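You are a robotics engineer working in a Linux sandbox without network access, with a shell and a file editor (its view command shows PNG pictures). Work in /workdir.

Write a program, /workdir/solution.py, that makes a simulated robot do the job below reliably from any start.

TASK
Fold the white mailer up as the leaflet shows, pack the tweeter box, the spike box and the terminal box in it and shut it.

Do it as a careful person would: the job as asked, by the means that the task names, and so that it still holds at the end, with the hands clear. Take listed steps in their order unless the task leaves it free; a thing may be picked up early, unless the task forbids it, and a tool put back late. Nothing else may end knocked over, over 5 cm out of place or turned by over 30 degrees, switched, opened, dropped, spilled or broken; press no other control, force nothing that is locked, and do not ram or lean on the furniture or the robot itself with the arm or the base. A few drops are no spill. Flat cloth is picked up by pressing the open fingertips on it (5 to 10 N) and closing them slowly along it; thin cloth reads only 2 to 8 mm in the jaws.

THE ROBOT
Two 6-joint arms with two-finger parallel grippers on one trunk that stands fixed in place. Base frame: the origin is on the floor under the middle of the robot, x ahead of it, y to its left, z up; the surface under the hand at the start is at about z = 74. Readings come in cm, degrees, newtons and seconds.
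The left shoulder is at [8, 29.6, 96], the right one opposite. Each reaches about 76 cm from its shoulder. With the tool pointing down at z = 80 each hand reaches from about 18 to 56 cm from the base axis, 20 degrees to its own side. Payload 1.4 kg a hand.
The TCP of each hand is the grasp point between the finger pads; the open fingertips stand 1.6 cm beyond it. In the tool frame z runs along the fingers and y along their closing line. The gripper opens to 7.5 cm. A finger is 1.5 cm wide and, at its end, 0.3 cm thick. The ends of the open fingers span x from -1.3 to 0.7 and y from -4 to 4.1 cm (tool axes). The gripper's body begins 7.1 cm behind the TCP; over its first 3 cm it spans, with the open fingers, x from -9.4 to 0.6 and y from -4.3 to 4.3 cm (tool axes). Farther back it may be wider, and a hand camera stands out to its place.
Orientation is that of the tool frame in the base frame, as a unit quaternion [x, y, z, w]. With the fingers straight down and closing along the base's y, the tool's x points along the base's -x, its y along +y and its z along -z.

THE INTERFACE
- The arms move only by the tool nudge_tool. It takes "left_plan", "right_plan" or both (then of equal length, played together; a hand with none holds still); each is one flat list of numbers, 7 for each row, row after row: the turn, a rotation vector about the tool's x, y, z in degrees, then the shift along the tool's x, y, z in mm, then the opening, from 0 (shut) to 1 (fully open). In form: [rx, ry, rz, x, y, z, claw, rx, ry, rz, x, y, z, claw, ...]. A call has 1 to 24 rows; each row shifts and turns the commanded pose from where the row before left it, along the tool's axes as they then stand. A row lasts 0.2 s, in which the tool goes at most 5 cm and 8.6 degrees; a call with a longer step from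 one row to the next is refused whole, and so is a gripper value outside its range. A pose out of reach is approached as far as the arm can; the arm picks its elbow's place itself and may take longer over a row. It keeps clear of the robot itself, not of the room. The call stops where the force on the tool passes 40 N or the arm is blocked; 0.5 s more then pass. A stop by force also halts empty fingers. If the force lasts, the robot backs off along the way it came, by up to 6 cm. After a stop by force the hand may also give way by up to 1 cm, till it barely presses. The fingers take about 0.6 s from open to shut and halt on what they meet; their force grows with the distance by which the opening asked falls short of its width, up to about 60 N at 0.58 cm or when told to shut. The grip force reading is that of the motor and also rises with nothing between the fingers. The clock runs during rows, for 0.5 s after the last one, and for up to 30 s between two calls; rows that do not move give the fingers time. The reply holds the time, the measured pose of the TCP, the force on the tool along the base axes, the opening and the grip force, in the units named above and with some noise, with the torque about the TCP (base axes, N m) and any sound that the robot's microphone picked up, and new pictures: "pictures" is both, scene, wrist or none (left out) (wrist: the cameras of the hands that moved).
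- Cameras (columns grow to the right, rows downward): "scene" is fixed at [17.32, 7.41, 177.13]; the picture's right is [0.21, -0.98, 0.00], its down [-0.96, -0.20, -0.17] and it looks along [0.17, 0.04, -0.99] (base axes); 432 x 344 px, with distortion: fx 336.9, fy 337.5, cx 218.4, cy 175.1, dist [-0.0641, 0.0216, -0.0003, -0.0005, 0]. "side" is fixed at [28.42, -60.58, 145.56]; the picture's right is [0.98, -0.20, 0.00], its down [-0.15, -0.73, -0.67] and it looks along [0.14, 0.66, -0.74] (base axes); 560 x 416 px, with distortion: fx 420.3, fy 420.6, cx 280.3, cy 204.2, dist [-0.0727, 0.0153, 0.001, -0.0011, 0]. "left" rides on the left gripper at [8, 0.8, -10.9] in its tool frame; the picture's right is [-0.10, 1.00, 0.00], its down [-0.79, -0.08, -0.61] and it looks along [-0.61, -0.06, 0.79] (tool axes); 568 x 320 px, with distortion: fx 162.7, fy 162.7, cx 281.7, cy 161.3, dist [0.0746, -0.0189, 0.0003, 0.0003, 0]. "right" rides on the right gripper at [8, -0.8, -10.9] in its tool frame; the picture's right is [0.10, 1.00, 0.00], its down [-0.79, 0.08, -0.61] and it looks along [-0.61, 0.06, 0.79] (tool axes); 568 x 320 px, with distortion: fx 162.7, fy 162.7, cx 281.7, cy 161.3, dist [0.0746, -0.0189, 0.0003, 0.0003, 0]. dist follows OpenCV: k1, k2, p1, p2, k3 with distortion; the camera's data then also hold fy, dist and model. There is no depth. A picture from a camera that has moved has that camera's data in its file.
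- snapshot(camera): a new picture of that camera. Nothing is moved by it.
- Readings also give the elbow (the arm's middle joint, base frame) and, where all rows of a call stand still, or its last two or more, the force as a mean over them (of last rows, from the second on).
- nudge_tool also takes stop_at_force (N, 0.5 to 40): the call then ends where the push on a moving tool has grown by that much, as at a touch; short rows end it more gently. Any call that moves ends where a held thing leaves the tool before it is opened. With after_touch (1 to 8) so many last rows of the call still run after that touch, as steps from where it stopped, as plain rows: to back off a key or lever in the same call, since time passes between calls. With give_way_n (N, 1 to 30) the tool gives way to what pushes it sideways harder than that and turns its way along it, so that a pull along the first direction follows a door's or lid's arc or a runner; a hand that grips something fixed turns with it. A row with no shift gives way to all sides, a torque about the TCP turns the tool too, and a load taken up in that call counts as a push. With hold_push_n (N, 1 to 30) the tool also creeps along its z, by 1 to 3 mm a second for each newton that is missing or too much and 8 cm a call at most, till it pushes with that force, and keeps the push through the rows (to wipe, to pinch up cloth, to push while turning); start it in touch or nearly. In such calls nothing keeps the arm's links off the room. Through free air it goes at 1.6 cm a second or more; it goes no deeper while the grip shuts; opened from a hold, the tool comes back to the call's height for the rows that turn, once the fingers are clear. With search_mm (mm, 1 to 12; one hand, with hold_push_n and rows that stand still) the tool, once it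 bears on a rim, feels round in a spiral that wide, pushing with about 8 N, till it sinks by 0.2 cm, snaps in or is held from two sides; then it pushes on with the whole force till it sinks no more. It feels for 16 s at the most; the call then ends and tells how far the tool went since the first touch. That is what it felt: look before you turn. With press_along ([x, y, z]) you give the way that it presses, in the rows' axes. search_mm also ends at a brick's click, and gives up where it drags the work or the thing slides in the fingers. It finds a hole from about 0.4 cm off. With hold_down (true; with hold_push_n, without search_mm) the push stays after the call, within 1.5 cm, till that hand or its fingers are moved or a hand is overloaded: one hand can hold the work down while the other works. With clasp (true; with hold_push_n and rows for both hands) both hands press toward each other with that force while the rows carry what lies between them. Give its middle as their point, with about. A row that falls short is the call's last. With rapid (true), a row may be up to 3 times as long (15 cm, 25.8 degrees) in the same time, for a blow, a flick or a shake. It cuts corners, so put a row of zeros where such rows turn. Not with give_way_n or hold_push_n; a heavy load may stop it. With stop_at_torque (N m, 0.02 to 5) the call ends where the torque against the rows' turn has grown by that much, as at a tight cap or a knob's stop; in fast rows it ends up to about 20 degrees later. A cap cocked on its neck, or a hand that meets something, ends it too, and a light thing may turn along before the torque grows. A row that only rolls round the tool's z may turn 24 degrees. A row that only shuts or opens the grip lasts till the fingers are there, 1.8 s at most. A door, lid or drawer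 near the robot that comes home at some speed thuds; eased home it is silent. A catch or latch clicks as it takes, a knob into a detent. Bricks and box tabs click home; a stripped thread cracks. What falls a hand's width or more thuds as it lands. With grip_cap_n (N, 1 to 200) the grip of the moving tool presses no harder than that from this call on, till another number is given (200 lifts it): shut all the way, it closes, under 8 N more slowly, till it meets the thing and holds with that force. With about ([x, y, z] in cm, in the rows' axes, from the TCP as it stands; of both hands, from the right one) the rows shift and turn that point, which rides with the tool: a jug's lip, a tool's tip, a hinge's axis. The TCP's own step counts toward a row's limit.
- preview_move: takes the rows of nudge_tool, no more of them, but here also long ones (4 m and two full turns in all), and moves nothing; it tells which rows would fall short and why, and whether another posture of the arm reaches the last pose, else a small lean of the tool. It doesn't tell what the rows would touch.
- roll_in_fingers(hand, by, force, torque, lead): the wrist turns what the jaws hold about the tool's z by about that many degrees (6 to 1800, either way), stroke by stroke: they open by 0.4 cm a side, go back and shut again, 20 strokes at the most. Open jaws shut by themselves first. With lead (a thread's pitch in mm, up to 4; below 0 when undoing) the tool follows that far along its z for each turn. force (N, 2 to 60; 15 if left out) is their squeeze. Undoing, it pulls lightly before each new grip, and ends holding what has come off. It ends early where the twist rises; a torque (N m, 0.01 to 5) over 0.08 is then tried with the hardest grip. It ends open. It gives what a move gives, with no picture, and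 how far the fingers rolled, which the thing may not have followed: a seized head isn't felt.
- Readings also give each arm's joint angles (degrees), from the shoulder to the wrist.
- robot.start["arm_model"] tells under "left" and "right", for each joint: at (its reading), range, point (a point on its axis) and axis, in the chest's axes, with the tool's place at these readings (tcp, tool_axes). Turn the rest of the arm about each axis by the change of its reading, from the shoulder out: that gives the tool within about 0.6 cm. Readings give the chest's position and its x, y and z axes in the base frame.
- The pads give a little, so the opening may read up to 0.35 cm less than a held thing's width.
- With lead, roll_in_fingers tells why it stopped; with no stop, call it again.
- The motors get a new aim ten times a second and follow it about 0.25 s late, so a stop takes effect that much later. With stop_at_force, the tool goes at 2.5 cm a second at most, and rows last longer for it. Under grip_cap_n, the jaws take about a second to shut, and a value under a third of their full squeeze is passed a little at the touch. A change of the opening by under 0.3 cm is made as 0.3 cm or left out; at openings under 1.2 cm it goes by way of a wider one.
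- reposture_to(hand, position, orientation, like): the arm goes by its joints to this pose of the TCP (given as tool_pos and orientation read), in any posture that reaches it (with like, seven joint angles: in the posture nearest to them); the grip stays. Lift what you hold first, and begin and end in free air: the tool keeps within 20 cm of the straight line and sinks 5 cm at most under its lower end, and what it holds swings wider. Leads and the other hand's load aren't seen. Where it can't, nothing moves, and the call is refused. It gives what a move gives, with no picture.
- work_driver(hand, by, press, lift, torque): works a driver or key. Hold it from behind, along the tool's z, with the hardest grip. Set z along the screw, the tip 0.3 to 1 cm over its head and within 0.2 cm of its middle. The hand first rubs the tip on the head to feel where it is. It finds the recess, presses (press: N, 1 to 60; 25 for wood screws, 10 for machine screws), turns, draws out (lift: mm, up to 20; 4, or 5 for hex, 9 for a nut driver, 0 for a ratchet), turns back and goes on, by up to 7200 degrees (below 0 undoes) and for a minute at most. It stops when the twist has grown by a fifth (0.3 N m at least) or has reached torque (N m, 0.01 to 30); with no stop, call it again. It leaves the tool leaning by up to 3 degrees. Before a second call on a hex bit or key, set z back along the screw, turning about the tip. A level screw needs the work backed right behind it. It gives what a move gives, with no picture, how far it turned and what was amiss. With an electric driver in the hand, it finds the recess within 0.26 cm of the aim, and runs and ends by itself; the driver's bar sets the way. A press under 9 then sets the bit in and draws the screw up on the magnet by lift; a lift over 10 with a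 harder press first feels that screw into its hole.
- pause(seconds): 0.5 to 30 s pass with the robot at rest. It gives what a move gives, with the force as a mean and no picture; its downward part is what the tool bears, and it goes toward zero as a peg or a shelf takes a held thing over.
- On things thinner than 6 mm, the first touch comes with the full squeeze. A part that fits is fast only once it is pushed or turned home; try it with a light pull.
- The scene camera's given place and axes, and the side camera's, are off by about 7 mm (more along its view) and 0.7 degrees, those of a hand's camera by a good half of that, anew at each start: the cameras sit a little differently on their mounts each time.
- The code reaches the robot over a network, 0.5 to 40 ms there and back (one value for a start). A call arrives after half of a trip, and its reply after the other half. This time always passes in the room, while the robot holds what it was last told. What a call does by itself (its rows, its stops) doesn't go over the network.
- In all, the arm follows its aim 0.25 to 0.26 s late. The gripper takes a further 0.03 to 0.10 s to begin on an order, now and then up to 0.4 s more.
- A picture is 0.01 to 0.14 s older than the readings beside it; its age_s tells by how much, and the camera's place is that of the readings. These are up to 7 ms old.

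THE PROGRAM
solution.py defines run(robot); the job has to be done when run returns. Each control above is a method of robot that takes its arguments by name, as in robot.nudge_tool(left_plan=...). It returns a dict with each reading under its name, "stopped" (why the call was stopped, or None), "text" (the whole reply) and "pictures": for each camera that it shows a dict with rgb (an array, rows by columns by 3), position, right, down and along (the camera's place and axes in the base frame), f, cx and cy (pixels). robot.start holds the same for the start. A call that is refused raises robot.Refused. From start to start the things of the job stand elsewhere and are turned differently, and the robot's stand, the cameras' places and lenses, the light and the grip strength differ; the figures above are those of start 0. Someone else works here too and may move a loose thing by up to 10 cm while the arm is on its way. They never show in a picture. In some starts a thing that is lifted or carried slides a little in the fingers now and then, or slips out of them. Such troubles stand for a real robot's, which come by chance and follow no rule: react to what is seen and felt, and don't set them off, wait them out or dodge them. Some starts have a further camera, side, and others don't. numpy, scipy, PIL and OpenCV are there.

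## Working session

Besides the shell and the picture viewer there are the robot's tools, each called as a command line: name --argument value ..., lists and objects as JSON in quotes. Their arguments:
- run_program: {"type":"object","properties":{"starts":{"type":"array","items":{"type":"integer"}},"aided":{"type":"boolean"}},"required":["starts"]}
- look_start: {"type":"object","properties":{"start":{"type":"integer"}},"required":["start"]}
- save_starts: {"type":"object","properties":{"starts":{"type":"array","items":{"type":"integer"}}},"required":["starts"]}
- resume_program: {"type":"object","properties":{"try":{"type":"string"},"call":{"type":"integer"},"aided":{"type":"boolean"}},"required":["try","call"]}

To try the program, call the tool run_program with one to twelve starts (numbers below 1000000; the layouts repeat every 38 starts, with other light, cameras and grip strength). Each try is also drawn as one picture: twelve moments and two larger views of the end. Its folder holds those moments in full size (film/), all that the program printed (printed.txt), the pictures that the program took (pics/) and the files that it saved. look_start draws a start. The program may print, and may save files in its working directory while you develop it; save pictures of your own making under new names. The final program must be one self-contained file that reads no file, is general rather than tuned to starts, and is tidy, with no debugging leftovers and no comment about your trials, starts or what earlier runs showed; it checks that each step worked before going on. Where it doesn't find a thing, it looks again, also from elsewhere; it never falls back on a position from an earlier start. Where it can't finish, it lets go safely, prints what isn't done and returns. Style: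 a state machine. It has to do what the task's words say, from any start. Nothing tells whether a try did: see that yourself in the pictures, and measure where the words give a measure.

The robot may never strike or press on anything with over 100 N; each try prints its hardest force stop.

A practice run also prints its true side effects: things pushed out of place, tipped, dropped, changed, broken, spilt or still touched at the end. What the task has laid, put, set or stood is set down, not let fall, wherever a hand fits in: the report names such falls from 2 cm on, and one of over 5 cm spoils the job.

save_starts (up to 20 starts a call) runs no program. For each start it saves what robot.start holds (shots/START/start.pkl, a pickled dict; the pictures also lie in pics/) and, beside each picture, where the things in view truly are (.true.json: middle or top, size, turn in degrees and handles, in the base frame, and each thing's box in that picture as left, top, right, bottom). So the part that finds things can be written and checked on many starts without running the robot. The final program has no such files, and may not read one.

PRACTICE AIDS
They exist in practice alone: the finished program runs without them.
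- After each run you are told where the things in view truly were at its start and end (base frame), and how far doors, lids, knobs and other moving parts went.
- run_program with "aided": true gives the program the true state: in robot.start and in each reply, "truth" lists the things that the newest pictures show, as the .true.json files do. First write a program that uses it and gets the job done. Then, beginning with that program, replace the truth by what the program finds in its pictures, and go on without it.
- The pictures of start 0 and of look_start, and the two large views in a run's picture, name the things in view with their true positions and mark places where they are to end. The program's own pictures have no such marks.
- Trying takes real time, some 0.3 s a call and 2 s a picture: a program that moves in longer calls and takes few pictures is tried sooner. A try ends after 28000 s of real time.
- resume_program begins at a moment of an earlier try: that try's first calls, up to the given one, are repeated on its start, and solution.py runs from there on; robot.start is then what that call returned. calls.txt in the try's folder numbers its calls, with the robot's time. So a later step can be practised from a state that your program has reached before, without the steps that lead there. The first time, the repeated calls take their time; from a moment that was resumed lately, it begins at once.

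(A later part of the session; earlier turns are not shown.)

run_program --starts '[200,201,202,203,204,205,206,207,208,209,210,211]'

```text
start 200: the program ran to its end; ended at 883 s after 587 calls; force stops 0; side effects: none; picture: runs/151_start200/film.png
truly, at the start (base frame, cm): white mailer middle [31.0, 12.4, 74.1], turned -53.0 degrees; tweeter box middle [31.0, 41.2, 74.9], turned -165.0 degrees; white mailer inside top [31.3, 12.7, 74.3], turned -53.0 degrees; spike box middle [45.6, -28.8, 74.8], turned -173.0 degrees; terminal box middle [29.7, -15.5, 74.8], turned 153.0 degrees; white mailer right front ear middle [31.0, -3.3, 74.1], turned to -0.0 degrees (shut 90.0, open 0.0); white mailer right wall top middle [41.8, -2.0, 74.1], turned to 0.0 degrees (shut 90.0, open 0.0); white mailer right inner wall middle [44.1, -5.1, 74.1], turned to 0.0 degrees (shut 90.0, open 0.0); white mailer right outer wall middle [39.4, 1.2, 74.1], turned to -0.0 degrees (shut 90.0, open 0.0); white mailer front wall middle [23.4, 6.7, 74.1], turned to -0.0 degrees (shut 90.0, open 0.0); white mailer back wall middle [38.6, 18.2, 74.1], turned to -0.0 degrees (shut 90.0, open 0.0); white mailer left outer wall middle [22.6, 23.6, 74.1], turned to -0.0 degrees (shut 90.0, open 0.0); white mailer left back ear middle [31.0, 28.2, 74.1], turned to 0.0 degrees (shut 90.0, open 0.0); white mailer left front ear middle [15.9, 16.9, 74.1], turned to -0.0 degrees (shut 90.0, open 0.0); white mailer left wall top middle [20.2, 26.8, 74.1], turned to 0.0 degrees (shut 90.0, open 0.0); white mailer right back ear middle [46.1, 8.0, 74.1], turned to 0.0 degrees (shut 90.0, open 0.0)
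truly, at the end (base frame, cm): white mailer right wall top middle [39.8, -10.7, 81.5], turned to 80.1 degrees (shut 90.0, open 0.0); white mailer left wall top middle [39.7, 9.3, 81.5], turned to 78.5 degrees (shut 90.0, open 0.0); white mailer right outer wall middle [39.8, -11.0, 77.8], turned to 89.7 degrees (shut 90.0, open 0.0); white mailer right inner wall middle [39.8, -10.3, 78.0], turned to 99.2 degrees (shut 90.0, open 0.0); white mailer right lid wing middle [40.0, -9.8, 78.5], turned to 92.3 degrees (shut 90.0, open 0.0); white mailer left outer wall middle [39.7, 9.7, 77.8], turned to 89.7 degrees (shut 90.0, open 0.0); white mailer left inner wall middle [39.7, 9.0, 78.0], turned to 100.8 degrees (shut 90.0, open 0.0); white mailer left lid wing middle [39.8, 8.4, 78.5], turned to 91.8 degrees (shut 90.0, open 0.0); red plug middle [43.8, -50.6, 74.7], turned -90.0 degrees; white mailer lid middle [39.8, -0.7, 81.2], turned to 91.3 degrees (shut 90.0, open 0.0); red lead middle [31.4, -53.0, 74.3]; white mailer front wall middle [33.8, -0.7, 77.8], turned to 89.3 degrees (shut 90.0, open 0.0); red plug middle [43.8, -55.4, 74.7], turned -90.0 degrees; white mailer back wall middle [45.6, -0.6, 77.8], turned to 91.0 degrees (shut 90.0, open 0.0); test amplifier middle [58.5, -55.5, 77.7], turned -90.0 degrees
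truly, parts that move: white mailer right front ear turns from 90 (shut) to 0 (open) degrees: -0 at the start, -29.1 to 157.1 on the way, 89.5 at the end; white mailer right wall top turns from 90 (shut) to 0 (open) degrees: 0 at the start, -0.5 to 81.6 on the way, 80.1 at the end; white mailer right inner wall turns from 90 (shut) to 0 (open) degrees: 0 at the start, -0.1 to 130.6 on the way, 99.2 at the end; white mailer right outer wall turns from 90 (shut) to 0 (open) degrees: -0 at the start, -0 to 90.4 on the way, 89.7 at the end; white mailer front wall turns from 90 (shut) to 0 (open) degrees: -0 at the start, -0 to 147.6 on the way, 89.3 at the end; white mailer back wall turns from 90 (shut) to 0 (open) degrees: -0 at the start, -0 to 159.7 on the way, 91 at the end; white mailer left outer wall turns from 90 (shut) to 0 (open) degrees: -0 at the start, -0.1 to 90.4 on the way, 89.7 at the end; white mailer left back ear turns from 90 (shut) to 0 (open) degrees: 0 at the start, -72.6 to 155.4 on the way, 89.6 at the end
pack: stopped in row 4 (right hand): the held thing left the tool
The mailer is folded, packed and shut.

start 201: the program ran to its end; ended at 906 s after 622 calls; force stops 0; side effects: none; picture: runs/151_start201/film.png
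truly, at the start (base frame, cm): white mailer middle [27.8, 11.0, 74.1], turned -55.0 degrees; tweeter box middle [40.3, 40.3, 74.9], turned 118.0 degrees; white mailer inside top [28.1, 11.2, 74.3], turned -55.0 degrees; spike box middle [31.3, -30.4, 74.8], turned 115.0 degrees; terminal box middle [52.8, -20.6, 74.8], turned -131.0 degrees; white mailer back wall middle [35.7, 16.4, 74.1], turned to -0.0 degrees (shut 90.0, open 0.0); white mailer left back ear middle [28.4, 26.7, 74.1], turned to 0.0 degrees (shut 90.0, open 0.0); white mailer lid middle [43.4, 21.8, 74.1], turned to -0.0 degrees (shut 90.0, open 0.0); white mailer left lid wing middle [36.6, 31.6, 74.1], turned to 0.0 degrees (shut 90.0, open 0.0); white mailer left outer wall middle [19.8, 22.5, 74.1], turned to -0.0 degrees (shut 90.0, open 0.0); white mailer right front ear middle [27.2, -4.8, 74.1], turned to -0.0 degrees (shut 90.0, open 0.0); white mailer left wall top middle [17.6, 25.8, 74.1], turned to 0.0 degrees (shut 90.0, open 0.0); white mailer right back ear middle [42.7, 6.0, 74.1], turned to 0.0 degrees (shut 90.0, open 0.0); white mailer tuck flap middle [50.8, 26.9, 74.1], turned to -0.0 degrees (shut 90.0, open 0.0); white mailer right lid wing middle [50.2, 11.9, 74.1], turned to 0.0 degrees (shut 90.0, open 0.0); white mailer right outer wall middle [35.8, -0.5, 74.1], turned to -0.0 degrees (shut 90.0, open 0.0)
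truly, at the end (base frame, cm): white mailer right wall top middle [40.0, -10.4, 81.5], turned to 80.3 degrees (shut 90.0, open 0.0); white mailer left wall top middle [40.6, 9.6, 81.5], turned to 86.2 degrees (shut 90.0, open 0.0); white mailer right outer wall middle [39.9, -10.7, 77.8], turned to 89.7 degrees (shut 90.0, open 0.0); white mailer right inner wall middle [40.0, -10.0, 78.0], turned to 99.1 degrees (shut 90.0, open 0.0); white mailer right lid wing middle [40.1, -9.5, 78.5], turned to 92.8 degrees (shut 90.0, open 0.0); white mailer left outer wall middle [40.6, 10.0, 77.8], turned to 89.6 degrees (shut 90.0, open 0.0); white mailer left inner wall middle [40.6, 9.2, 77.9], turned to 93.2 degrees (shut 90.0, open 0.0); white mailer left lid wing middle [40.7, 8.7, 78.5], turned to 92.2 degrees (shut 90.0, open 0.0); red plug middle [38.9, -50.5, 74.7], turned -90.0 degrees; white mailer lid middle [40.3, -0.4, 81.2], turned to 91.3 degrees (shut 90.0, open 0.0); red lead middle [26.4, -53.0, 74.3]; red plug middle [38.9, -55.3, 74.7], turned -90.0 degrees; white mailer front wall middle [34.3, -0.2, 77.8], turned to 89.3 degrees (shut 90.0, open 0.0); white mailer back wall middle [46.1, -0.6, 77.8], turned to 91.0 degrees (shut 90.0, open 0.0); test amplifier middle [53.5, -55.5, 77.7], turned -90.0 degrees; mailer leaflet middle [73.9, 13.4, 87.3], turned -93.0 degrees
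truly, parts that move: white mailer back wall turns from 90 (shut) to 0 (open) degrees: -0 at the start, -0 to 160.3 on the way, 91 at the end; white mailer left back ear turns from 90 (shut) to 0 (open) degrees: 0 at the start, -74.7 to 151 on the way, 89.5 at the end; white mailer lid turns from 90 (shut) to 0 (open) degrees: -0 at the start, -43.5 to 91.3 on the way, 91.3 at the end; white mailer left lid wing turns from 90 (shut) to 0 (open) degrees: 0 at the start, 0 to 167 on the way, 92.2 at the end; white mailer left outer wall turns from 90 (shut) to 0 (open) degrees: -0 at the start, -0.1 to 90.4 on the way, 89.6 at the end; white mailer right front ear turns from 90 (shut) to 0 (open) degrees: -0 at the start, -40.4 to 161.4 on the way, 89.5 at the end; white mailer left wall top turns from 90 (shut) to 0 (open) degrees: 0 at the start, -0.5 to 87.6 on the way, 86.2 at the end; white mailer right back ear turns from 90 (shut) to 0 (open) degrees: 0 at the start, -74.7 to 157.4 on the way, 89.5 at the end
park: stopped in row 2 (left hand): the held thing left the tool
The mailer is folded, packed and shut.

start 202: the program ran to its end; ended at 978 s after 614 calls; force stops 0; side effects: none; picture: runs/151_start202/film.png
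truly, at the start (base frame, cm): white mailer middle [43.9, -9.1, 74.1], turned -97.0 degrees; tweeter box middle [39.5, 30.1, 74.9], turned -109.0 degrees; white mailer inside top [44.3, -9.2, 74.3], turned -97.0 degrees; spike box middle [53.8, -43.9, 74.8], turned 16.0 degrees; terminal box middle [41.1, -47.1, 74.8], turned -104.0 degrees; white mailer left front ear middle [36.1, 4.6, 74.1], turned to -0.0 degrees (shut 90.0, open 0.0); white mailer front wall middle [34.4, -8.0, 74.1], turned to -0.0 degrees (shut 90.0, open 0.0); white mailer left outer wall middle [45.6, 4.8, 74.1], turned to -0.0 degrees (shut 90.0, open 0.0); white mailer left wall top middle [46.1, 8.7, 74.1], turned to 0.0 degrees (shut 90.0, open 0.0); white mailer left inner wall middle [46.6, 12.6, 74.1], turned to 0.0 degrees (shut 90.0, open 0.0); white mailer right front ear middle [33.0, -20.5, 74.1], turned to -0.0 degrees (shut 90.0, open 0.0); white mailer left back ear middle [54.8, 2.3, 74.1], turned to 0.0 degrees (shut 90.0, open 0.0); red lead middle [41.4, -68.0, 74.3]; white mailer back wall middle [53.4, -10.3, 74.1], turned to -0.0 degrees (shut 90.0, open 0.0); white mailer right outer wall middle [42.2, -23.0, 74.1], turned to -0.0 degrees (shut 90.0, open 0.0); white mailer right wall top middle [41.7, -27.0, 74.1], turned to 0.0 degrees (shut 90.0, open 0.0)
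truly, at the end (base frame, cm): white mailer left wall top middle [39.3, 9.7, 81.5], turned to 82.2 degrees (shut 90.0, open 0.0); white mailer right wall top middle [39.2, -10.3, 81.5], turned to 80.9 degrees (shut 90.0, open 0.0); white mailer left outer wall middle [39.3, 10.1, 77.8], turned to 89.7 degrees (shut 90.0, open 0.0); white mailer right outer wall middle [39.2, -10.6, 77.8], turned to 89.7 degrees (shut 90.0, open 0.0); white mailer left inner wall middle [39.3, 9.4, 77.9], turned to 97.2 degrees (shut 90.0, open 0.0); white mailer left lid wing middle [39.4, 8.8, 78.5], turned to 91.7 degrees (shut 90.0, open 0.0); white mailer right inner wall middle [39.2, -9.9, 78.0], turned to 98.4 degrees (shut 90.0, open 0.0); white mailer right lid wing middle [39.3, -9.3, 78.5], turned to 94.2 degrees (shut 90.0, open 0.0); white mailer lid middle [39.3, -0.3, 81.2], turned to 91.3 degrees (shut 90.0, open 0.0); white mailer front wall middle [33.3, -0.3, 77.8], turned to 89.3 degrees (shut 90.0, open 0.0); white mailer back wall middle [45.1, -0.3, 77.8], turned to 91.0 degrees (shut 90.0, open 0.0); red lead middle [41.4, -68.0, 74.3]
truly, parts that move: white mailer left front ear turns from 90 (shut) to 0 (open) degrees: -0 at the start, -39.8 to 156.3 on the way, 89.5 at the end; white mailer front wall turns from 90 (shut) to 0 (open) degrees: -0 at the start, -0 to 150.4 on the way, 89.3 at the end; white mailer left outer wall turns from 90 (shut) to 0 (open) degrees: -0 at the start, -0.1 to 90.4 on the way, 89.7 at the end; white mailer left wall top turns from 90 (shut) to 0 (open) degrees: 0 at the start, -0.7 to 83.5 on the way, 82.2 at the end; white mailer left inner wall turns from 90 (shut) to 0 (open) degrees: 0 at the start, 0 to 131.1 on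 the way, 97.2 at the end; white mailer right front ear turns from 90 (shut) to 0 (open) degrees: -0 at the start, -39.8 to 159.4 on the way, 89.5 at the end; white mailer left back ear turns from 90 (shut) to 0 (open) degrees: 0 at the start, -74.4 to 155.9 on the way, 89.5 at the end; white mailer back wall turns from 90 (shut) to 0 (open) degrees: -0 at the start, -0.1 to 160.3 on the way, 91 at the end
pack: the spike box has moved
pack: stopped in row 5 (right hand): the held thing left the tool
pack: stopped in row 4 (right hand): the held thing left the tool
The mailer is folded, packed and shut.

start 203: the program ran to its end; ended at 933 s after 616 calls; force stops 0; side effects: none; picture: runs/151_start203/film.png
truly, at the start (base frame, cm): white mailer middle [37.0, -13.2, 74.1], turned -25.0 degrees; tweeter box middle [26.1, 19.4, 74.9], turned 8.0 degrees; white mailer inside top [37.2, -12.9, 74.3], turned -25.0 degrees; spike box middle [39.3, -39.3, 74.8], turned 129.0 degrees; terminal box middle [53.3, -37.5, 74.8], turned -115.0 degrees; white mailer left back ear middle [29.5, 0.6, 74.1], turned to 0.0 degrees (shut 90.0, open 0.0); white mailer left lid wing middle [34.1, 8.9, 74.1], turned to 0.0 degrees (shut 90.0, open 0.0); white mailer left outer wall middle [24.3, -7.4, 74.1], turned to -0.0 degrees (shut 90.0, open 0.0); white mailer left wall top middle [20.7, -5.7, 74.1], turned to 0.0 degrees (shut 90.0, open 0.0); white mailer left inner wall middle [17.1, -4.1, 74.1], turned to 0.0 degrees (shut 90.0, open 0.0); white mailer front wall middle [33.0, -21.9, 74.1], turned to 0.0 degrees (shut 90.0, open 0.0); white mailer back wall middle [41.0, -4.6, 74.1], turned to -0.0 degrees (shut 90.0, open 0.0); white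 mailer right front ear middle [44.6, -27.1, 74.1], turned to -0.0 degrees (shut 90.0, open 0.0); white mailer lid middle [45.0, 4.0, 74.1], turned to -0.0 degrees (shut 90.0, open 0.0); white mailer left front ear middle [21.6, -16.5, 74.1], turned to -0.0 degrees (shut 90.0, open 0.0); white mailer right outer wall middle [49.7, -19.1, 74.1], turned to -0.0 degrees (shut 90.0, open 0.0)
truly, at the end (base frame, cm): white mailer right wall top middle [41.3, -10.5, 81.5], turned to 78.5 degrees (shut 90.0, open 0.0); white mailer left wall top middle [41.0, 9.5, 81.5], turned to 79.6 degrees (shut 90.0, open 0.0); white mailer right outer wall middle [41.3, -10.8, 77.8], turned to 89.7 degrees (shut 90.0, open 0.0); white mailer right inner wall middle [41.3, -10.1, 78.0], turned to 100.8 degrees (shut 90.0, open 0.0); white mailer right lid wing middle [41.4, -9.6, 78.5], turned to 92.3 degrees (shut 90.0, open 0.0); white mailer left outer wall middle [41.0, 9.9, 77.8], turned to 89.7 degrees (shut 90.0, open 0.0); white mailer left inner wall middle [41.0, 9.2, 78.0], turned to 99.7 degrees (shut 90.0, open 0.0); white mailer lid middle [41.1, -0.5, 81.2], turned to 91.2 degrees (shut 90.0, open 0.0); white mailer front wall middle [35.2, -0.6, 77.8], turned to 89.3 degrees (shut 90.0, open 0.0); white mailer back wall middle [47.0, -0.4, 77.8], turned to 91.0 degrees (shut 90.0, open 0.0); red plug middle [43.8, -60.6, 74.7], turned -90.0 degrees; red lead middle [31.4, -63.0, 74.3]; red plug middle [43.8, -65.4, 74.7], turned -90.0 degrees
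truly, parts that move: white mailer left back ear turns from 90 (shut) to 0 (open) degrees: 0 at the start, -71.1 to 154.7 on the way, 89.5 at the end; white mailer left lid wing turns from 90 (shut) to 0 (open) degrees: 0 at the start, 0 to 165.2 on the way, 97.1 at the end; white mailer left outer wall turns from 90 (shut) to 0 (open) degrees: -0 at the start, -0.1 to 90.4 on the way, 89.7 at the end; white mailer left wall top turns from 90 (shut) to 0 (open) degrees: 0 at the start, -1.4 to 81.5 on the way, 79.6 at the end; white mailer left inner wall turns from 90 (shut) to 0 (open) degrees: 0 at the start, 0 to 132.9 on the way, 99.7 at the end; white mailer front wall turns from 90 (shut) to 0 (open) degrees: 0 at the start, 0 to 151.1 on the way, 89.3 at the end; white mailer back wall turns from 90 (shut) to 0 (open) degrees: -0 at the start, -0 to 159.2 on the way, 91 at the end; white mailer right front ear turns from 90 (shut) to 0 (open) degrees: -0 at the start, -42.5 to 160.3 on the way, 89.5 at the end
pack: stopped in row 6 (right hand): the held thing left the tool
The mailer is folded, packed and shut.

start 204: the program ran to its end; ended at 909 s after 624 calls; force stops 0; side effects: none; picture: runs/151_start204/film.png
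truly, at the start (base frame, cm): white mailer middle [42.2, 1.9, 74.1], turned -70.0 degrees; tweeter box middle [34.3, 32.0, 74.9], turned -23.0 degrees; white mailer inside top [42.6, 2.0, 74.3], turned -70.0 degrees; spike box middle [45.5, -31.3, 74.8], turned 64.0 degrees; terminal box middle [64.6, -27.3, 74.8], turned 140.0 degrees; red lead middle [41.4, -58.0, 74.3]; white mailer left front ear middle [29.0, 10.5, 74.1], turned to -0.0 degrees (shut 90.0, open 0.0); white mailer front wall middle [33.3, -1.4, 74.1], turned to -0.0 degrees (shut 90.0, open 0.0); white mailer left outer wall middle [37.4, 15.0, 74.1], turned to -0.0 degrees (shut 90.0, open 0.0); white mailer left wall top middle [36.1, 18.8, 74.1], turned to 0.0 degrees (shut 90.0, open 0.0); white mailer left inner wall middle [34.7, 22.4, 74.1], turned to 0.0 degrees (shut 90.0, open 0.0); red plug middle [53.8, -55.6, 74.7], turned -90.0 degrees; red plug middle [53.8, -60.4, 74.7], turned -90.0 degrees; white mailer left back ear middle [46.7, 17.0, 74.1], turned to 0.0 degrees (shut 90.0, open 0.0); white mailer right front ear middle [37.7, -13.2, 74.1], turned to -0.0 degrees (shut 90.0, open 0.0); white mailer back wall middle [51.2, 5.1, 74.1], turned to -0.0 degrees (shut 90.0, open 0.0)
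truly, at the end (base frame, cm): white mailer right wall top middle [38.8, -9.8, 81.5], turned to 78.6 degrees (shut 90.0, open 0.0); white mailer left wall top middle [38.8, 10.2, 81.5], turned to 79.3 degrees (shut 90.0, open 0.0); white mailer right outer wall middle [38.8, -10.2, 77.8], turned to 89.7 degrees (shut 90.0, open 0.0); white mailer left outer wall middle [38.8, 10.5, 77.8], turned to 89.7 degrees (shut 90.0, open 0.0); white mailer right inner wall middle [38.8, -9.5, 78.0], turned to 100.7 degrees (shut 90.0, open 0.0); white mailer right lid wing middle [39.0, -8.9, 78.5], turned to 92.4 degrees (shut 90.0, open 0.0); white mailer left inner wall middle [38.8, 9.8, 78.0], turned to 100.0 degrees (shut 90.0, open 0.0); white mailer left lid wing middle [38.9, 9.2, 78.5], turned to 93.3 degrees (shut 90.0, open 0.0); white mailer lid middle [38.8, 0.2, 81.2], turned to 91.1 degrees (shut 90.0, open 0.0); white mailer front wall middle [32.9, 0.2, 77.8], turned to 89.3 degrees (shut 90.0, open 0.0); white mailer tuck flap middle [33.2, 0.2, 77.7], turned to 88.6 degrees (shut 90.0, open 0.0); white mailer back wall middle [44.7, 0.2, 77.8], turned to 91.0 degrees (shut 90.0, open 0.0); red lead middle [41.4, -58.0, 74.3]; red plug middle [53.8, -55.6, 74.7], turned -90.0 degrees; red plug middle [53.8, -60.4, 74.7], turned -90.0 degrees
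truly, parts that move: white mailer left front ear turns from 90 (shut) to 0 (open) degrees: -0 at the start, -29.7 to 154.2 on the way, 89.5 at the end; white mailer front wall turns from 90 (shut) to 0 (open) degrees: -0 at the start, -0 to 147.8 on the way, 89.3 at the end; white mailer left outer wall turns from 90 (shut) to 0 (open) degrees: -0 at the start, -0 to 90.4 on the way, 89.7 at the end; white mailer left wall top turns from 90 (shut) to 0 (open) degrees: 0 at the start, -0.5 to 81.2 on the way, 79.3 at the end; white mailer left inner wall turns from 90 (shut) to 0 (open) degrees: 0 at the start, -0.1 to 131.5 on the way, 100 at the end; white mailer left back ear turns from 90 (shut) to 0 (open) degrees: 0 at the start, -74.4 to 154.4 on the way, 89.5 at the end; white mailer right front ear turns from 90 (shut) to 0 (open) degrees: -0 at the start, -29.7 to 156 on the way, 89.5 at the end; white mailer back wall turns from 90 (shut) to 0 (open) degrees: -0 at the start, -0.1 to 160.2 on the way, 91 at the end
The mailer is folded, packed and shut.

start 205: the program ran to its end; ended at 966 s after 654 calls; force stops 0; side effects: none; picture: runs/151_start205/film.png
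truly, at the start (base frame, cm): white mailer middle [33.0, 17.2, 74.1], turned -148.0 degrees; tweeter box middle [21.7, 39.7, 74.9], turned 135.0 degrees; white mailer inside top [33.3, 16.9, 74.3], turned -148.0 degrees; spike box middle [30.0, -25.3, 74.8], turned -4.0 degrees; terminal box middle [23.0, -12.7, 74.8], turned -76.0 degrees; white mailer right back ear middle [27.2, 2.6, 74.1], turned to 0.0 degrees (shut 90.0, open 0.0); white mailer right lid wing middle [32.9, -5.1, 74.1], turned to 0.0 degrees (shut 90.0, open 0.0); white mailer right outer wall middle [21.1, 9.9, 74.1], turned to -0.0 degrees (shut 90.0, open 0.0); white mailer right wall top middle [17.7, 7.8, 74.1], turned to 0.0 degrees (shut 90.0, open 0.0); white mailer right inner wall middle [14.4, 5.7, 74.1], turned to 0.0 degrees (shut 90.0, open 0.0); white mailer front wall middle [28.0, 25.3, 74.1], turned to 0.0 degrees (shut 90.0, open 0.0); white mailer back wall middle [38.1, 9.1, 74.1], turned to -0.0 degrees (shut 90.0, open 0.0); white mailer lid middle [43.0, 1.1, 74.1], turned to -0.0 degrees (shut 90.0, open 0.0); white mailer left front ear middle [38.8, 31.9, 74.1], turned to -0.0 degrees (shut 90.0, open 0.0); white mailer right front ear middle [17.3, 18.6, 74.1], turned to -0.0 degrees (shut 90.0, open 0.0); white mailer left outer wall middle [44.9, 24.6, 74.1], turned to -0.0 degrees (shut 90.0, open 0.0)
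truly, at the end (base frame, cm): white mailer left wall top middle [39.9, 10.7, 81.5], turned to 86.6 degrees (shut 90.0, open 0.0); white mailer right wall top middle [40.0, -9.3, 81.5], turned to 78.7 degrees (shut 90.0, open 0.0); white mailer left outer wall middle [39.9, 11.0, 77.8], turned to 89.6 degrees (shut 90.0, open 0.0); white mailer left inner wall middle [39.9, 10.3, 77.9], turned to 92.8 degrees (shut 90.0, open 0.0); white mailer left lid wing middle [40.1, 9.7, 78.5], turned to 92.7 degrees (shut 90.0, open 0.0); red plug middle [38.8, -45.6, 74.7], turned -90.0 degrees; white mailer right outer wall middle [40.0, -9.7, 77.8], turned to 89.7 degrees (shut 90.0, open 0.0); white mailer right inner wall middle [40.0, -9.0, 78.0], turned to 100.6 degrees (shut 90.0, open 0.0); white mailer right lid wing middle [40.1, -8.4, 78.5], turned to 91.6 degrees (shut 90.0, open 0.0); red lead middle [26.4, -48.0, 74.3]; red plug middle [38.8, -50.4, 74.7], turned -90.0 degrees; white mailer lid middle [40.0, 0.7, 81.2], turned to 91.3 degrees (shut 90.0, open 0.0); test amplifier middle [53.5, -50.5, 77.7], turned -90.0 degrees; white mailer front wall middle [34.0, 0.7, 77.8], turned to 89.3 degrees (shut 90.0, open 0.0); white mailer back wall middle [45.8, 0.7, 77.8], turned to 91.0 degrees (shut 90.0, open 0.0); mailer leaflet middle [74.5, 15.4, 87.3], turned -89.0 degrees
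truly, parts that move: white mailer right back ear turns from 90 (shut) to 0 (open) degrees: 0 at the start, -74 to 154.2 on the way, 89.5 at the end; white mailer right lid wing turns from 90 (shut) to 0 (open) degrees: 0 at the start, 0 to 165.8 on the way, 91.6 at the end; white mailer right outer wall turns from 90 (shut) to 0 (open) degrees: -0 at the start, -0 to 90.4 on the way, 89.7 at the end; white mailer right wall top turns from 90 (shut) to 0 (open) degrees: 0 at the start, -0.7 to 80.3 on the way, 78.7 at the end; white mailer right inner wall turns from 90 (shut) to 0 (open) degrees: 0 at the start, 0 to 130.8 on the way, 100.6 at the end; white mailer front wall turns from 90 (shut) to 0 (open) degrees: 0 at the start, 0 to 149.4 on the way, 89.3 at the end; white mailer back wall turns from 90 (shut) to 0 (open) degrees: -0 at the start, -0.1 to 160.1 on the way, 91 at the end; white mailer lid turns from 90 (shut) to 0 (open) degrees: -0 at the start, -42.3 to 91.3 on the way, 91.3 at the end
The mailer is folded, packed and shut.

start 206: the program ran to its end; ended at 934 s after 629 calls; force stops 0; side effects: none; picture: runs/151_start206/film.png
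truly, at the start (base frame, cm): white mailer middle [38.9, -10.3, 74.1], turned 19.0 degrees; tweeter box middle [27.5, 28.0, 74.9], turned -34.0 degrees; white mailer inside top [38.7, -10.0, 74.3], turned 19.0 degrees; spike box middle [24.5, -36.1, 74.8], turned 51.0 degrees; terminal box middle [36.5, -34.0, 74.8], turned 71.0 degrees; white mailer left front ear middle [30.0, -23.4, 74.1], turned to -0.0 degrees (shut 90.0, open 0.0); white mailer left lid wing middle [21.4, 3.7, 74.1], turned to 0.0 degrees (shut 90.0, open 0.0); white mailer lid middle [32.7, 7.6, 74.1], turned to -0.0 degrees (shut 90.0, open 0.0); white mailer back wall middle [35.7, -1.3, 74.1], turned to -0.0 degrees (shut 90.0, open 0.0); white mailer left back ear middle [23.8, -5.6, 74.1], turned to 0.0 degrees (shut 90.0, open 0.0); white mailer left outer wall middle [25.6, -14.9, 74.1], turned to -0.0 degrees (shut 90.0, open 0.0); white mailer front wall middle [42.0, -19.3, 74.1], turned to 0.0 degrees (shut 90.0, open 0.0); white mailer left wall top middle [21.9, -16.2, 74.1], turned to 0.0 degrees (shut 90.0, open 0.0); white mailer tuck flap middle [29.7, 16.1, 74.1], turned to -0.0 degrees (shut 90.0, open 0.0); white mailer left inner wall middle [18.2, -17.5, 74.1], turned to 0.0 degrees (shut 90.0, open 0.0); white mailer right lid wing middle [43.9, 11.4, 74.1], turned to 0.0 degrees (shut 90.0, open 0.0)
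truly, at the end (base frame, cm): white mailer left wall top middle [39.2, 10.1, 81.5], turned to 81.3 degrees (shut 90.0, open 0.0); white mailer right wall top middle [39.5, -10.0, 81.5], turned to 77.5 degrees (shut 90.0, open 0.0); white mailer left outer wall middle [39.2, 10.4, 77.8], turned to 89.7 degrees (shut 90.0, open 0.0); white mailer right outer wall middle [39.5, -10.3, 77.8], turned to 89.7 degrees (shut 90.0, open 0.0); white mailer left inner wall middle [39.2, 9.7, 78.0], turned to 98.1 degrees (shut 90.0, open 0.0); white mailer right inner wall middle [39.5, -9.6, 78.0], turned to 101.8 degrees (shut 90.0, open 0.0); white mailer left lid wing middle [39.4, 9.1, 78.5], turned to 92.5 degrees (shut 90.0, open 0.0); white mailer right lid wing middle [39.6, -9.1, 78.5], turned to 92.0 degrees (shut 90.0, open 0.0); white mailer lid middle [39.4, 0.0, 81.2], turned to 91.3 degrees (shut 90.0, open 0.0); white mailer front wall middle [33.4, 0.0, 77.8], turned to 89.3 degrees (shut 90.0, open 0.0); red plug middle [43.9, -60.5, 74.7], turned -90.0 degrees; red lead middle [31.4, -63.0, 74.3]; red plug middle [43.9, -65.3, 74.7], turned -90.0 degrees
truly, parts that move: white mailer left front ear turns from 90 (shut) to 0 (open) degrees: -0 at the start, -32.9 to 156.9 on the way, 89.5 at the end; white mailer left lid wing turns from 90 (shut) to 0 (open) degrees: 0 at the start, 0 to 168.2 on the way, 92.5 at the end; white mailer lid turns from 90 (shut) to 0 (open) degrees: -0 at the start, -41.6 to 91.3 on the way, 91.3 at the end; white mailer back wall turns from 90 (shut) to 0 (open) degrees: -0 at the start, -0 to 159.6 on the way, 91 at the end; white mailer left back ear turns from 90 (shut) to 0 (open) degrees: 0 at the start, -72.3 to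 155.4 on the way, 89.5 at the end; white mailer left outer wall turns from 90 (shut) to 0 (open) degrees: -0 at the start, -0.1 to 90.4 on the way, 89.7 at the end; white mailer front wall turns from 90 (shut) to 0 (open) degrees: 0 at the start, 0 to 148.6 on the way, 89.3 at the end; white mailer left wall top turns from 90 (shut) to 0 (open) degrees: 0 at the start, -0.3 to 82.7 on the way, 81.3 at the end
The mailer is folded, packed and shut.

start 207: the program ran to its end; ended at 918 s after 616 calls; force stops 0; side effects: none; picture: runs/151_start207/film.png
truly, at the start (base frame, cm): white mailer middle [33.2, 1.9, 74.1], turned -78.0 degrees; tweeter box middle [45.0, 38.2, 74.9], turned 63.0 degrees; white mailer inside top [33.6, 2.0, 74.3], turned -78.0 degrees; spike box middle [45.6, -16.1, 74.8], turned -76.0 degrees; terminal box middle [48.6, -28.6, 74.8], turned -127.0 degrees; white mailer right inner wall middle [37.9, -19.5, 74.1], turned to 0.0 degrees (shut 90.0, open 0.0); white mailer right wall top middle [37.1, -15.6, 74.1], turned to 0.0 degrees (shut 90.0, open 0.0); white mailer left outer wall middle [30.2, 15.6, 74.1], turned to -0.0 degrees (shut 90.0, open 0.0); white mailer right outer wall middle [36.2, -11.7, 74.1], turned to -0.0 degrees (shut 90.0, open 0.0); white mailer left wall top middle [29.3, 19.5, 74.1], turned to 0.0 degrees (shut 90.0, open 0.0); white mailer left back ear middle [39.7, 16.3, 74.1], turned to 0.0 degrees (shut 90.0, open 0.0); white mailer left front ear middle [21.3, 12.2, 74.1], turned to -0.0 degrees (shut 90.0, open 0.0); white mailer right front ear middle [26.7, -12.4, 74.1], turned to -0.0 degrees (shut 90.0, open 0.0); white mailer back wall middle [42.5, 4.0, 74.1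], turned to 0.0 degrees (shut 90.0, open 0.0); white mailer left inner wall middle [28.5, 23.3, 74.1], turned to 0.0 degrees (shut 90.0, open 0.0); white mailer front wall middle [23.9, -0.1, 74.1], turned to -0.0 degrees (shut 90.0, open 0.0)
truly, at the end (base frame, cm): white mailer left wall top middle [41.0, 10.2, 81.5], turned to 77.8 degrees (shut 90.0, open 0.0); white mailer right wall top middle [41.5, -9.8, 81.5], turned to 80.5 degrees (shut 90.0, open 0.0); white mailer left outer wall middle [41.0, 10.6, 77.8], turned to 89.7 degrees (shut 90.0, open 0.0); white mailer right outer wall middle [41.5, -10.1, 77.8], turned to 89.7 degrees (shut 90.0, open 0.0); white mailer left inner wall middle [41.0, 9.9, 78.0], turned to 101.5 degrees (shut 90.0, open 0.0); white mailer left lid wing middle [41.2, 9.3, 78.5], turned to 92.4 degrees (shut 90.0, open 0.0); white mailer right inner wall middle [41.5, -9.4, 78.0], turned to 98.8 degrees (shut 90.0, open 0.0); white mailer right lid wing middle [41.6, -8.8, 78.5], turned to 93.2 degrees (shut 90.0, open 0.0); red plug middle [43.8, -50.6, 74.7], turned -90.0 degrees; red lead middle [31.4, -53.0, 74.3]; white mailer lid middle [41.2, 0.2, 81.2], turned to 91.3 degrees (shut 90.0, open 0.0); white mailer front wall middle [35.3, 0.1, 77.8], turned to 89.3 degrees (shut 90.0, open 0.0); white mailer tuck flap middle [35.6, 0.1, 77.7], turned to 88.4 degrees (shut 90.0, open 0.0); red plug middle [43.8, -55.4, 74.7], turned -90.0 degrees; test amplifier middle [58.5, -55.5, 77.7], turned -90.0 degrees
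truly, parts that move: white mailer right inner wall turns from 90 (shut) to 0 (open) degrees: 0 at the start, 0 to 130.4 on the way, 98.8 at the end; white mailer right wall top turns from 90 (shut) to 0 (open) degrees: 0 at the start, -0.5 to 82.6 on the way, 80.5 at the end; white mailer left outer wall turns from 90 (shut) to 0 (open) degrees: -0 at the start, -0.1 to 90.4 on the way, 89.7 at the end; white mailer right outer wall turns from 90 (shut) to 0 (open) degrees: -0 at the start, -0.1 to 90.4 on the way, 89.7 at the end; white mailer left wall top turns from 90 (shut) to 0 (open) degrees: 0 at the start, -0.6 to 80.8 on the way, 77.8 at the end; white mailer left back ear turns from 90 (shut) to 0 (open) degrees: 0 at the start, -70.2 to 154.7 on the way, 89.5 at the end; white mailer left front ear turns from 90 (shut) to 0 (open) degrees: -0 at the start, -33.7 to 154.2 on the way, 89.5 at the end; white mailer right front ear turns from 90 (shut) to 0 (open) degrees: -0 at the start, -33.7 to 155.8 on the way, 89.5 at the end
The mailer is folded, packed and shut.

start 208: the program ran to its end; ended at 983 s after 644 calls; force stops 0; side effects: none; picture: runs/151_start208/film.png
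truly, at the start (base frame, cm): white mailer middle [26.4, -9.7, 74.1], turned -88.0 degrees; tweeter box middle [37.6, 36.4, 74.9], turned 179.0 degrees; white mailer inside top [26.8, -9.7, 74.3], turned -88.0 degrees; spike box middle [47.3, -27.8, 74.8], turned 13.0 degrees; terminal box middle [40.8, -35.8, 74.8], turned 15.0 degrees; white mailer right wall top middle [27.2, -27.7, 74.1], turned to 0.0 degrees (shut 90.0, open 0.0); white mailer right outer wall middle [27.0, -23.7, 74.1], turned to -0.0 degrees (shut 90.0, open 0.0); white mailer right inner wall middle [27.3, -31.6, 74.1], turned to 0.0 degrees (shut 90.0, open 0.0); white mailer right back ear middle [36.3, -21.9, 74.1], turned to 0.0 degrees (shut 90.0, open 0.0); white mailer right front ear middle [17.5, -22.7, 74.1], turned to -0.0 degrees (shut 90.0, open 0.0); white mailer left wall top middle [25.7, 8.3, 74.1], turned to 0.0 degrees (shut 90.0, open 0.0); white mailer left outer wall middle [25.8, 4.3, 74.1], turned to -0.0 degrees (shut 90.0, open 0.0); white mailer left inner wall middle [25.5, 12.2, 74.1], turned to 0.0 degrees (shut 90.0, open 0.0); white mailer right lid wing middle [45.8, -20.8, 74.1], turned to 0.0 degrees (shut 90.0, open 0.0); white mailer back wall middle [36.0, -9.3, 74.1], turned to -0.0 degrees (shut 90.0, open 0.0); white mailer left back ear middle [35.3, 3.3, 74.1], turned to 0.0 degrees (shut 90.0, open 0.0)
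truly, at the end (base frame, cm): white mailer left wall top middle [38.9, 9.8, 81.5], turned to 87.0 degrees (shut 90.0, open 0.0); white mailer right wall top middle [39.0, -10.2, 81.5], turned to 79.1 degrees (shut 90.0, open 0.0); white mailer left outer wall middle [38.9, 10.2, 77.8], turned to 89.6 degrees (shut 90.0, open 0.0); white mailer right outer wall middle [39.0, -10.5, 77.8], turned to 89.7 degrees (shut 90.0, open 0.0); white mailer left inner wall middle [38.9, 9.4, 77.9], turned to 92.5 degrees (shut 90.0, open 0.0); white mailer left lid wing middle [39.0, 8.9, 78.5], turned to 93.2 degrees (shut 90.0, open 0.0); white mailer right inner wall middle [39.0, -9.8, 78.0], turned to 100.2 degrees (shut 90.0, open 0.0); white mailer right lid wing middle [39.1, -9.2, 78.5], turned to 94.2 degrees (shut 90.0, open 0.0); white mailer lid middle [39.0, -0.2, 81.2], turned to 91.3 degrees (shut 90.0, open 0.0); white mailer front wall middle [33.0, -0.2, 77.8], turned to 89.3 degrees (shut 90.0, open 0.0); white mailer tuck flap middle [33.3, -0.2, 77.7], turned to 88.4 degrees (shut 90.0, open 0.0); white mailer back wall middle [44.8, -0.2, 77.8], turned to 91.0 degrees (shut 90.0, open 0.0); red plug middle [43.8, -60.6, 74.7], turned -90.0 degrees; red lead middle [31.4, -63.0, 74.3]; red plug middle [43.8, -65.4, 74.7], turned -90.0 degrees
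truly, parts that move: white mailer right wall top turns from 90 (shut) to 0 (open) degrees: 0 at the start, -0.6 to 80.6 on the way, 79.1 at the end; white mailer right outer wall turns from 90 (shut) to 0 (open) degrees: -0 at the start, -0.1 to 90.4 on the way, 89.7 at the end; white mailer right inner wall turns from 90 (shut) to 0 (open) degrees: 0 at the start, -0.1 to 130.2 on the way, 100.2 at the end; white mailer right back ear turns from 90 (shut) to 0 (open) degrees: 0 at the start, -72.3 to 157 on the way, 89.5 at the end; white mailer right front ear turns from 90 (shut) to 0 (open) degrees: -0 at the start, -36.1 to 158 on the way, 89.5 at the end; white mailer left wall top turns from 90 (shut) to 0 (open) degrees: 0 at the start, -0.6 to 88.2 on the way, 87 at the end; white mailer left outer wall turns from 90 (shut) to 0 (open) degrees: -0 at the start, -0.1 to 90.4 on the way, 89.6 at the end; white mailer left inner wall turns from 90 (shut) to 0 (open) degrees: 0 at the start, 0 to 131.1 on the way, 92.5 at the end
The mailer is folded, packed and shut.

start 209: the program ran to its end; ended at 897 s after 568 calls; force stops 0; side effects: none; picture: runs/151_start209/film.png
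truly, at the start (base frame, cm): white mailer middle [38.4, -12.6, 74.1], turned -70.0 degrees; tweeter box middle [30.1, 23.4, 74.9], turned 128.0 degrees; white mailer inside top [38.8, -12.4, 74.3], turned -70.0 degrees; spike box middle [37.0, -37.1, 74.8], turned -83.0 degrees; terminal box middle [38.7, -48.0, 74.8], turned -96.0 degrees; white mailer left front ear middle [25.3, -3.9, 74.1], turned to -0.0 degrees (shut 90.0, open 0.0); white mailer left wall top middle [32.3, 4.4, 74.1], turned to 0.0 degrees (shut 90.0, open 0.0); white mailer left outer wall middle [33.7, 0.6, 74.1], turned to -0.0 degrees (shut 90.0, open 0.0); white mailer left inner wall middle [31.0, 8.1, 74.1], turned to 0.0 degrees (shut 90.0, open 0.0); white mailer left back ear middle [43.0, 2.5, 74.1], turned to 0.0 degrees (shut 90.0, open 0.0); white mailer front wall middle [29.5, -15.8, 74.1], turned to -0.0 degrees (shut 90.0, open 0.0); white mailer back wall middle [47.4, -9.3, 74.1], turned to -0.0 degrees (shut 90.0, open 0.0); white mailer left lid wing middle [52.2, 5.1, 74.1], turned to 0.0 degrees (shut 90.0, open 0.0); red lead middle [36.4, -68.0, 74.3]; white mailer right front ear middle [33.9, -27.6, 74.1], turned to -0.0 degrees (shut 90.0, open 0.0); white mailer lid middle [56.2, -6.1, 74.1], turned to -0.0 degrees (shut 90.0, open 0.0)
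truly, at the end (base frame, cm): white mailer left wall top middle [39.6, 10.5, 81.5], turned to 79.7 degrees (shut 90.0, open 0.0); white mailer right wall top middle [39.7, -9.5, 81.5], turned to 79.2 degrees (shut 90.0, open 0.0); white mailer left outer wall middle [39.6, 10.9, 77.8], turned to 89.7 degrees (shut 90.0, open 0.0); white mailer right outer wall middle [39.7, -9.8, 77.8], turned to 89.7 degrees (shut 90.0, open 0.0); white mailer left inner wall middle [39.6, 10.2, 78.0], turned to 99.7 degrees (shut 90.0, open 0.0); white mailer left lid wing middle [39.8, 9.6, 78.5], turned to 92.2 degrees (shut 90.0, open 0.0); white mailer right inner wall middle [39.7, -9.1, 78.0], turned to 100.2 degrees (shut 90.0, open 0.0); white mailer right lid wing middle [39.8, -8.5, 78.5], turned to 94.3 degrees (shut 90.0, open 0.0); white mailer lid middle [39.7, 0.5, 81.2], turned to 91.3 degrees (shut 90.0, open 0.0); white mailer front wall middle [33.7, 0.5, 77.8], turned to 89.3 degrees (shut 90.0, open 0.0); white mailer tuck flap middle [34.0, 0.5, 77.7], turned to 88.4 degrees (shut 90.0, open 0.0); white mailer back wall middle [45.5, 0.5, 77.8], turned to 91.0 degrees (shut 90.0, open 0.0); red plug middle [48.9, -65.5, 74.7], turned -90.0 degrees; red lead middle [36.4, -68.0, 74.3]
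truly, parts that move: white mailer left front ear turns from 90 (shut) to 0 (open) degrees: -0 at the start, -41.5 to 153.6 on the way, 89.5 at the end; white mailer left wall top turns from 90 (shut) to 0 (open) degrees: 0 at the start, -0.7 to 81 on the way, 79.7 at the end; white mailer left outer wall turns from 90 (shut) to 0 (open) degrees: -0 at the start, -0 to 90.4 on the way, 89.7 at the end; white mailer left inner wall turns from 90 (shut) to 0 (open) degrees: 0 at the start, 0 to 131.4 on the way, 99.7 at the end; white mailer left back ear turns from 90 (shut) to 0 (open) degrees: 0 at the start, -69.7 to 157.2 on the way, 89.5 at the end; white mailer front wall turns from 90 (shut) to 0 (open) degrees: -0 at the start, -0 to 150.8 on the way, 89.3 at the end; white mailer back wall turns from 90 (shut) to 0 (open) degrees: -0 at the start, -0 to 158.8 on the way, 91 at the end; white mailer left lid wing turns from 90 (shut) to 0 (open) degrees: 0 at the start, 0 to 166.7 on the way, 92.2 at the end
The mailer is folded, packed and shut.

start 210: the program ran to its end; ended at 917 s after 592 calls; force stops 0; side effects: none; picture: runs/151_start210/film.png
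truly, at the start (base frame, cm): white mailer middle [42.9, 3.5, 74.1], turned -96.0 degrees; tweeter box middle [39.2, 43.6, 74.9], turned -133.0 degrees; white mailer inside top [43.3, 3.4, 74.3], turned -96.0 degrees; spike box middle [55.1, -19.1, 74.8], turned -92.0 degrees; terminal box middle [65.3, -34.3, 74.8], turned 180.0 degrees; red lead middle [41.4, -58.0, 74.3]; white mailer left front ear middle [34.9, 17.1, 74.1], turned to -0.0 degrees (shut 90.0, open 0.0); white mailer front wall middle [33.5, 4.5, 74.1], turned to -0.0 degrees (shut 90.0, open 0.0); red plug middle [53.8, -55.6, 74.7], turned -90.0 degrees; red plug middle [53.8, -60.4, 74.7], turned -90.0 degrees; white mailer left outer wall middle [44.4, 17.4, 74.1], turned to -0.0 degrees (shut 90.0, open 0.0); white mailer left wall top middle [44.8, 21.4, 74.1], turned to 0.0 degrees (shut 90.0, open 0.0); white mailer left inner wall middle [45.3, 25.3, 74.1], turned to 0.0 degrees (shut 90.0, open 0.0); white mailer right front ear middle [32.2, -8.1, 74.1], turned to -0.0 degrees (shut 90.0, open 0.0); white mailer left back ear middle [53.6, 15.0, 74.1], turned to 0.0 degrees (shut 90.0, open 0.0); white mailer back wall middle [52.4, 2.5, 74.1], turned to -0.0 degrees (shut 90.0, open 0.0)
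truly, at the end (base frame, cm): white mailer right wall top middle [38.8, -10.7, 81.5], turned to 79.5 degrees (shut 90.0, open 0.0); white mailer left wall top middle [39.0, 9.3, 81.5], turned to 79.3 degrees (shut 90.0, open 0.0); white mailer right outer wall middle [38.8, -11.0, 77.8], turned to 89.7 degrees (shut 90.0, open 0.0); white mailer right inner wall middle [38.8, -10.3, 78.0], turned to 99.9 degrees (shut 90.0, open 0.0); white mailer right lid wing middle [38.9, -9.8, 78.5], turned to 91.9 degrees (shut 90.0, open 0.0); white mailer left outer wall middle [39.0, 9.7, 77.8], turned to 89.7 degrees (shut 90.0, open 0.0); white mailer left inner wall middle [39.0, 9.0, 78.0], turned to 100.0 degrees (shut 90.0, open 0.0); white mailer left lid wing middle [39.2, 8.4, 78.5], turned to 93.1 degrees (shut 90.0, open 0.0); white mailer lid middle [38.9, -0.7, 81.2], turned to 91.3 degrees (shut 90.0, open 0.0); white mailer front wall middle [33.0, -0.6, 77.8], turned to 89.3 degrees (shut 90.0, open 0.0); white mailer back wall middle [44.7, -0.8, 77.8], turned to 91.0 degrees (shut 90.0, open 0.0); red lead middle [41.4, -58.0, 74.3]; red plug middle [53.8, -55.6, 74.7], turned -90.0 degrees; red plug middle [53.8, -60.4, 74.7], turned -90.0 degrees
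truly, parts that move: white mailer left front ear turns from 90 (shut) to 0 (open) degrees: -0 at the start, -44.6 to 155.9 on the way, 89.5 at the end; white mailer front wall turns from 90 (shut) to 0 (open) degrees: -0 at the start, -0 to 151.7 on the way, 89.3 at the end; white mailer left outer wall turns from 90 (shut) to 0 (open) degrees: -0 at the start, -0.1 to 90.4 on the way, 89.7 at the end; white mailer left wall top turns from 90 (shut) to 0 (open) degrees: 0 at the start, -0.4 to 81 on the way, 79.3 at the end; white mailer left inner wall turns from 90 (shut) to 0 (open) degrees: 0 at the start, 0 to 131.6 on the way, 100 at the end; white mailer right front ear turns from 90 (shut) to 0 (open) degrees: -0 at the start, -44.6 to 161.2 on the way, 89.5 at the end; white mailer left back ear turns from 90 (shut) to 0 (open) degrees: 0 at the start, -72.7 to 152.7 on the way, 89.5 at the end; white mailer back wall turns from 90 (shut) to 0 (open) degrees: -0 at the start, -0 to 159.7 on the way, 91 at the end
park: the spike box is not in the fingers
The mailer is folded, packed and shut.

start 211: the program ran to its end; ended at 1042 s after 826 calls; force stops 0; side effects: none; picture: runs/151_start211/film.png
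truly, at the start (base frame, cm): white mailer middle [26.9, 14.0, 74.1], turned -122.0 degrees; tweeter box middle [34.4, 53.5, 74.9], turned -172.0 degrees; white mailer inside top [27.2, 13.8, 74.3], turned -122.0 degrees; spike box middle [23.9, -18.8, 74.8], turned -10.0 degrees; terminal box middle [51.9, -22.2, 74.8], turned -167.0 degrees; white mailer right back ear middle [28.2, -1.7, 74.1], turned to 0.0 degrees (shut 90.0, open 0.0); white mailer right outer wall middle [19.5, 2.1, 74.1], turned to -0.0 degrees (shut 90.0, open 0.0); white mailer right wall top middle [17.4, -1.3, 74.1], turned to 0.0 degrees (shut 90.0, open 0.0); white mailer right lid wing middle [36.7, -6.1, 74.1], turned to 0.0 degrees (shut 90.0, open 0.0); white mailer back wall middle [35.0, 9.0, 74.1], turned to -0.0 degrees (shut 90.0, open 0.0); white mailer right inner wall middle [15.3, -4.6, 74.1], turned to 0.0 degrees (shut 90.0, open 0.0); white mailer lid middle [43.0, 4.1, 74.1], turned to -0.0 degrees (shut 90.0, open 0.0); white mailer left outer wall middle [34.2, 26.0, 74.1], turned to -0.0 degrees (shut 90.0, open 0.0); white mailer left wall top middle [36.3, 29.3, 74.1], turned to 0.0 degrees (shut 90.0, open 0.0); white mailer left inner wall middle [38.4, 32.7, 74.1], turned to 0.0 degrees (shut 90.0, open 0.0); white mailer left front ear middle [25.5, 29.7, 74.1], turned to -0.0 degrees (shut 90.0, open 0.0)
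truly, at the end (base frame, cm): white mailer left wall top middle [38.9, 10.5, 81.5], turned to 82.5 degrees (shut 90.0, open 0.0); white mailer right wall top middle [38.4, -9.5, 81.5], turned to 86.2 degrees (shut 90.0, open 0.0); white mailer left outer wall middle [38.9, 10.9, 77.8], turned to 89.7 degrees (shut 90.0, open 0.0); white mailer left inner wall middle [38.8, 10.2, 77.9], turned to 96.8 degrees (shut 90.0, open 0.0); white mailer left lid wing middle [39.0, 9.6, 78.5], turned to 93.0 degrees (shut 90.0, open 0.0); red plug middle [38.9, -45.5, 74.7], turned -90.0 degrees; white mailer right outer wall middle [38.4, -9.8, 77.8], turned to 89.6 degrees (shut 90.0, open 0.0); white mailer right inner wall middle [38.4, -9.1, 77.9], turned to 93.3 degrees (shut 90.0, open 0.0); white mailer right lid wing middle [38.6, -8.5, 78.5], turned to 93.1 degrees (shut 90.0, open 0.0); red lead middle [26.4, -48.0, 74.3]; red plug middle [38.9, -50.3, 74.7], turned -90.0 degrees; white mailer lid middle [38.7, 0.5, 81.2], turned to 91.3 degrees (shut 90.0, open 0.0); white mailer front wall middle [32.7, 0.7, 77.8], turned to 89.3 degrees (shut 90.0, open 0.0); test amplifier middle [53.5, -50.5, 77.7], turned -90.0 degrees; white mailer back wall middle [44.5, 0.4, 77.8], turned to 91.0 degrees (shut 90.0, open 0.0); mailer leaflet middle [74.7, 16.6, 87.3], turned -90.0 degrees
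truly, parts that move: white mailer right back ear turns from 90 (shut) to 0 (open) degrees: 0 at the start, -75.5 to 159.2 on the way, 89.5 at the end; white mailer right outer wall turns from 90 (shut) to 0 (open) degrees: -0 at the start, -0.1 to 90.4 on the way, 89.6 at the end; white mailer right wall top turns from 90 (shut) to 0 (open) degrees: 0 at the start, -0.6 to 87.6 on the way, 86.2 at the end; white mailer right lid wing turns from 90 (shut) to 0 (open) degrees: 0 at the start, -1.5 to 169.3 on the way, 93.1 at the end; white mailer back wall turns from 90 (shut) to 0 (open) degrees: -0 at the start, -0 to 160.6 on the way, 91 at the end; white mailer right inner wall turns from 90 (shut) to 0 (open) degrees: 0 at the start, -0.1 to 132.4 on the way, 93.3 at the end; white mailer lid turns from 90 (shut) to 0 (open) degrees: -0 at the start, -43 to 91.3 on the way, 91.3 at the end; white mailer left outer wall turns from 90 (shut) to 0 (open) degrees: -0 at the start, -0 to 90.3 on the way, 89.7 at the end
roll side: stopped in row 4 (left hand): the held thing left the tool
The mailer is folded, packed and shut.
```

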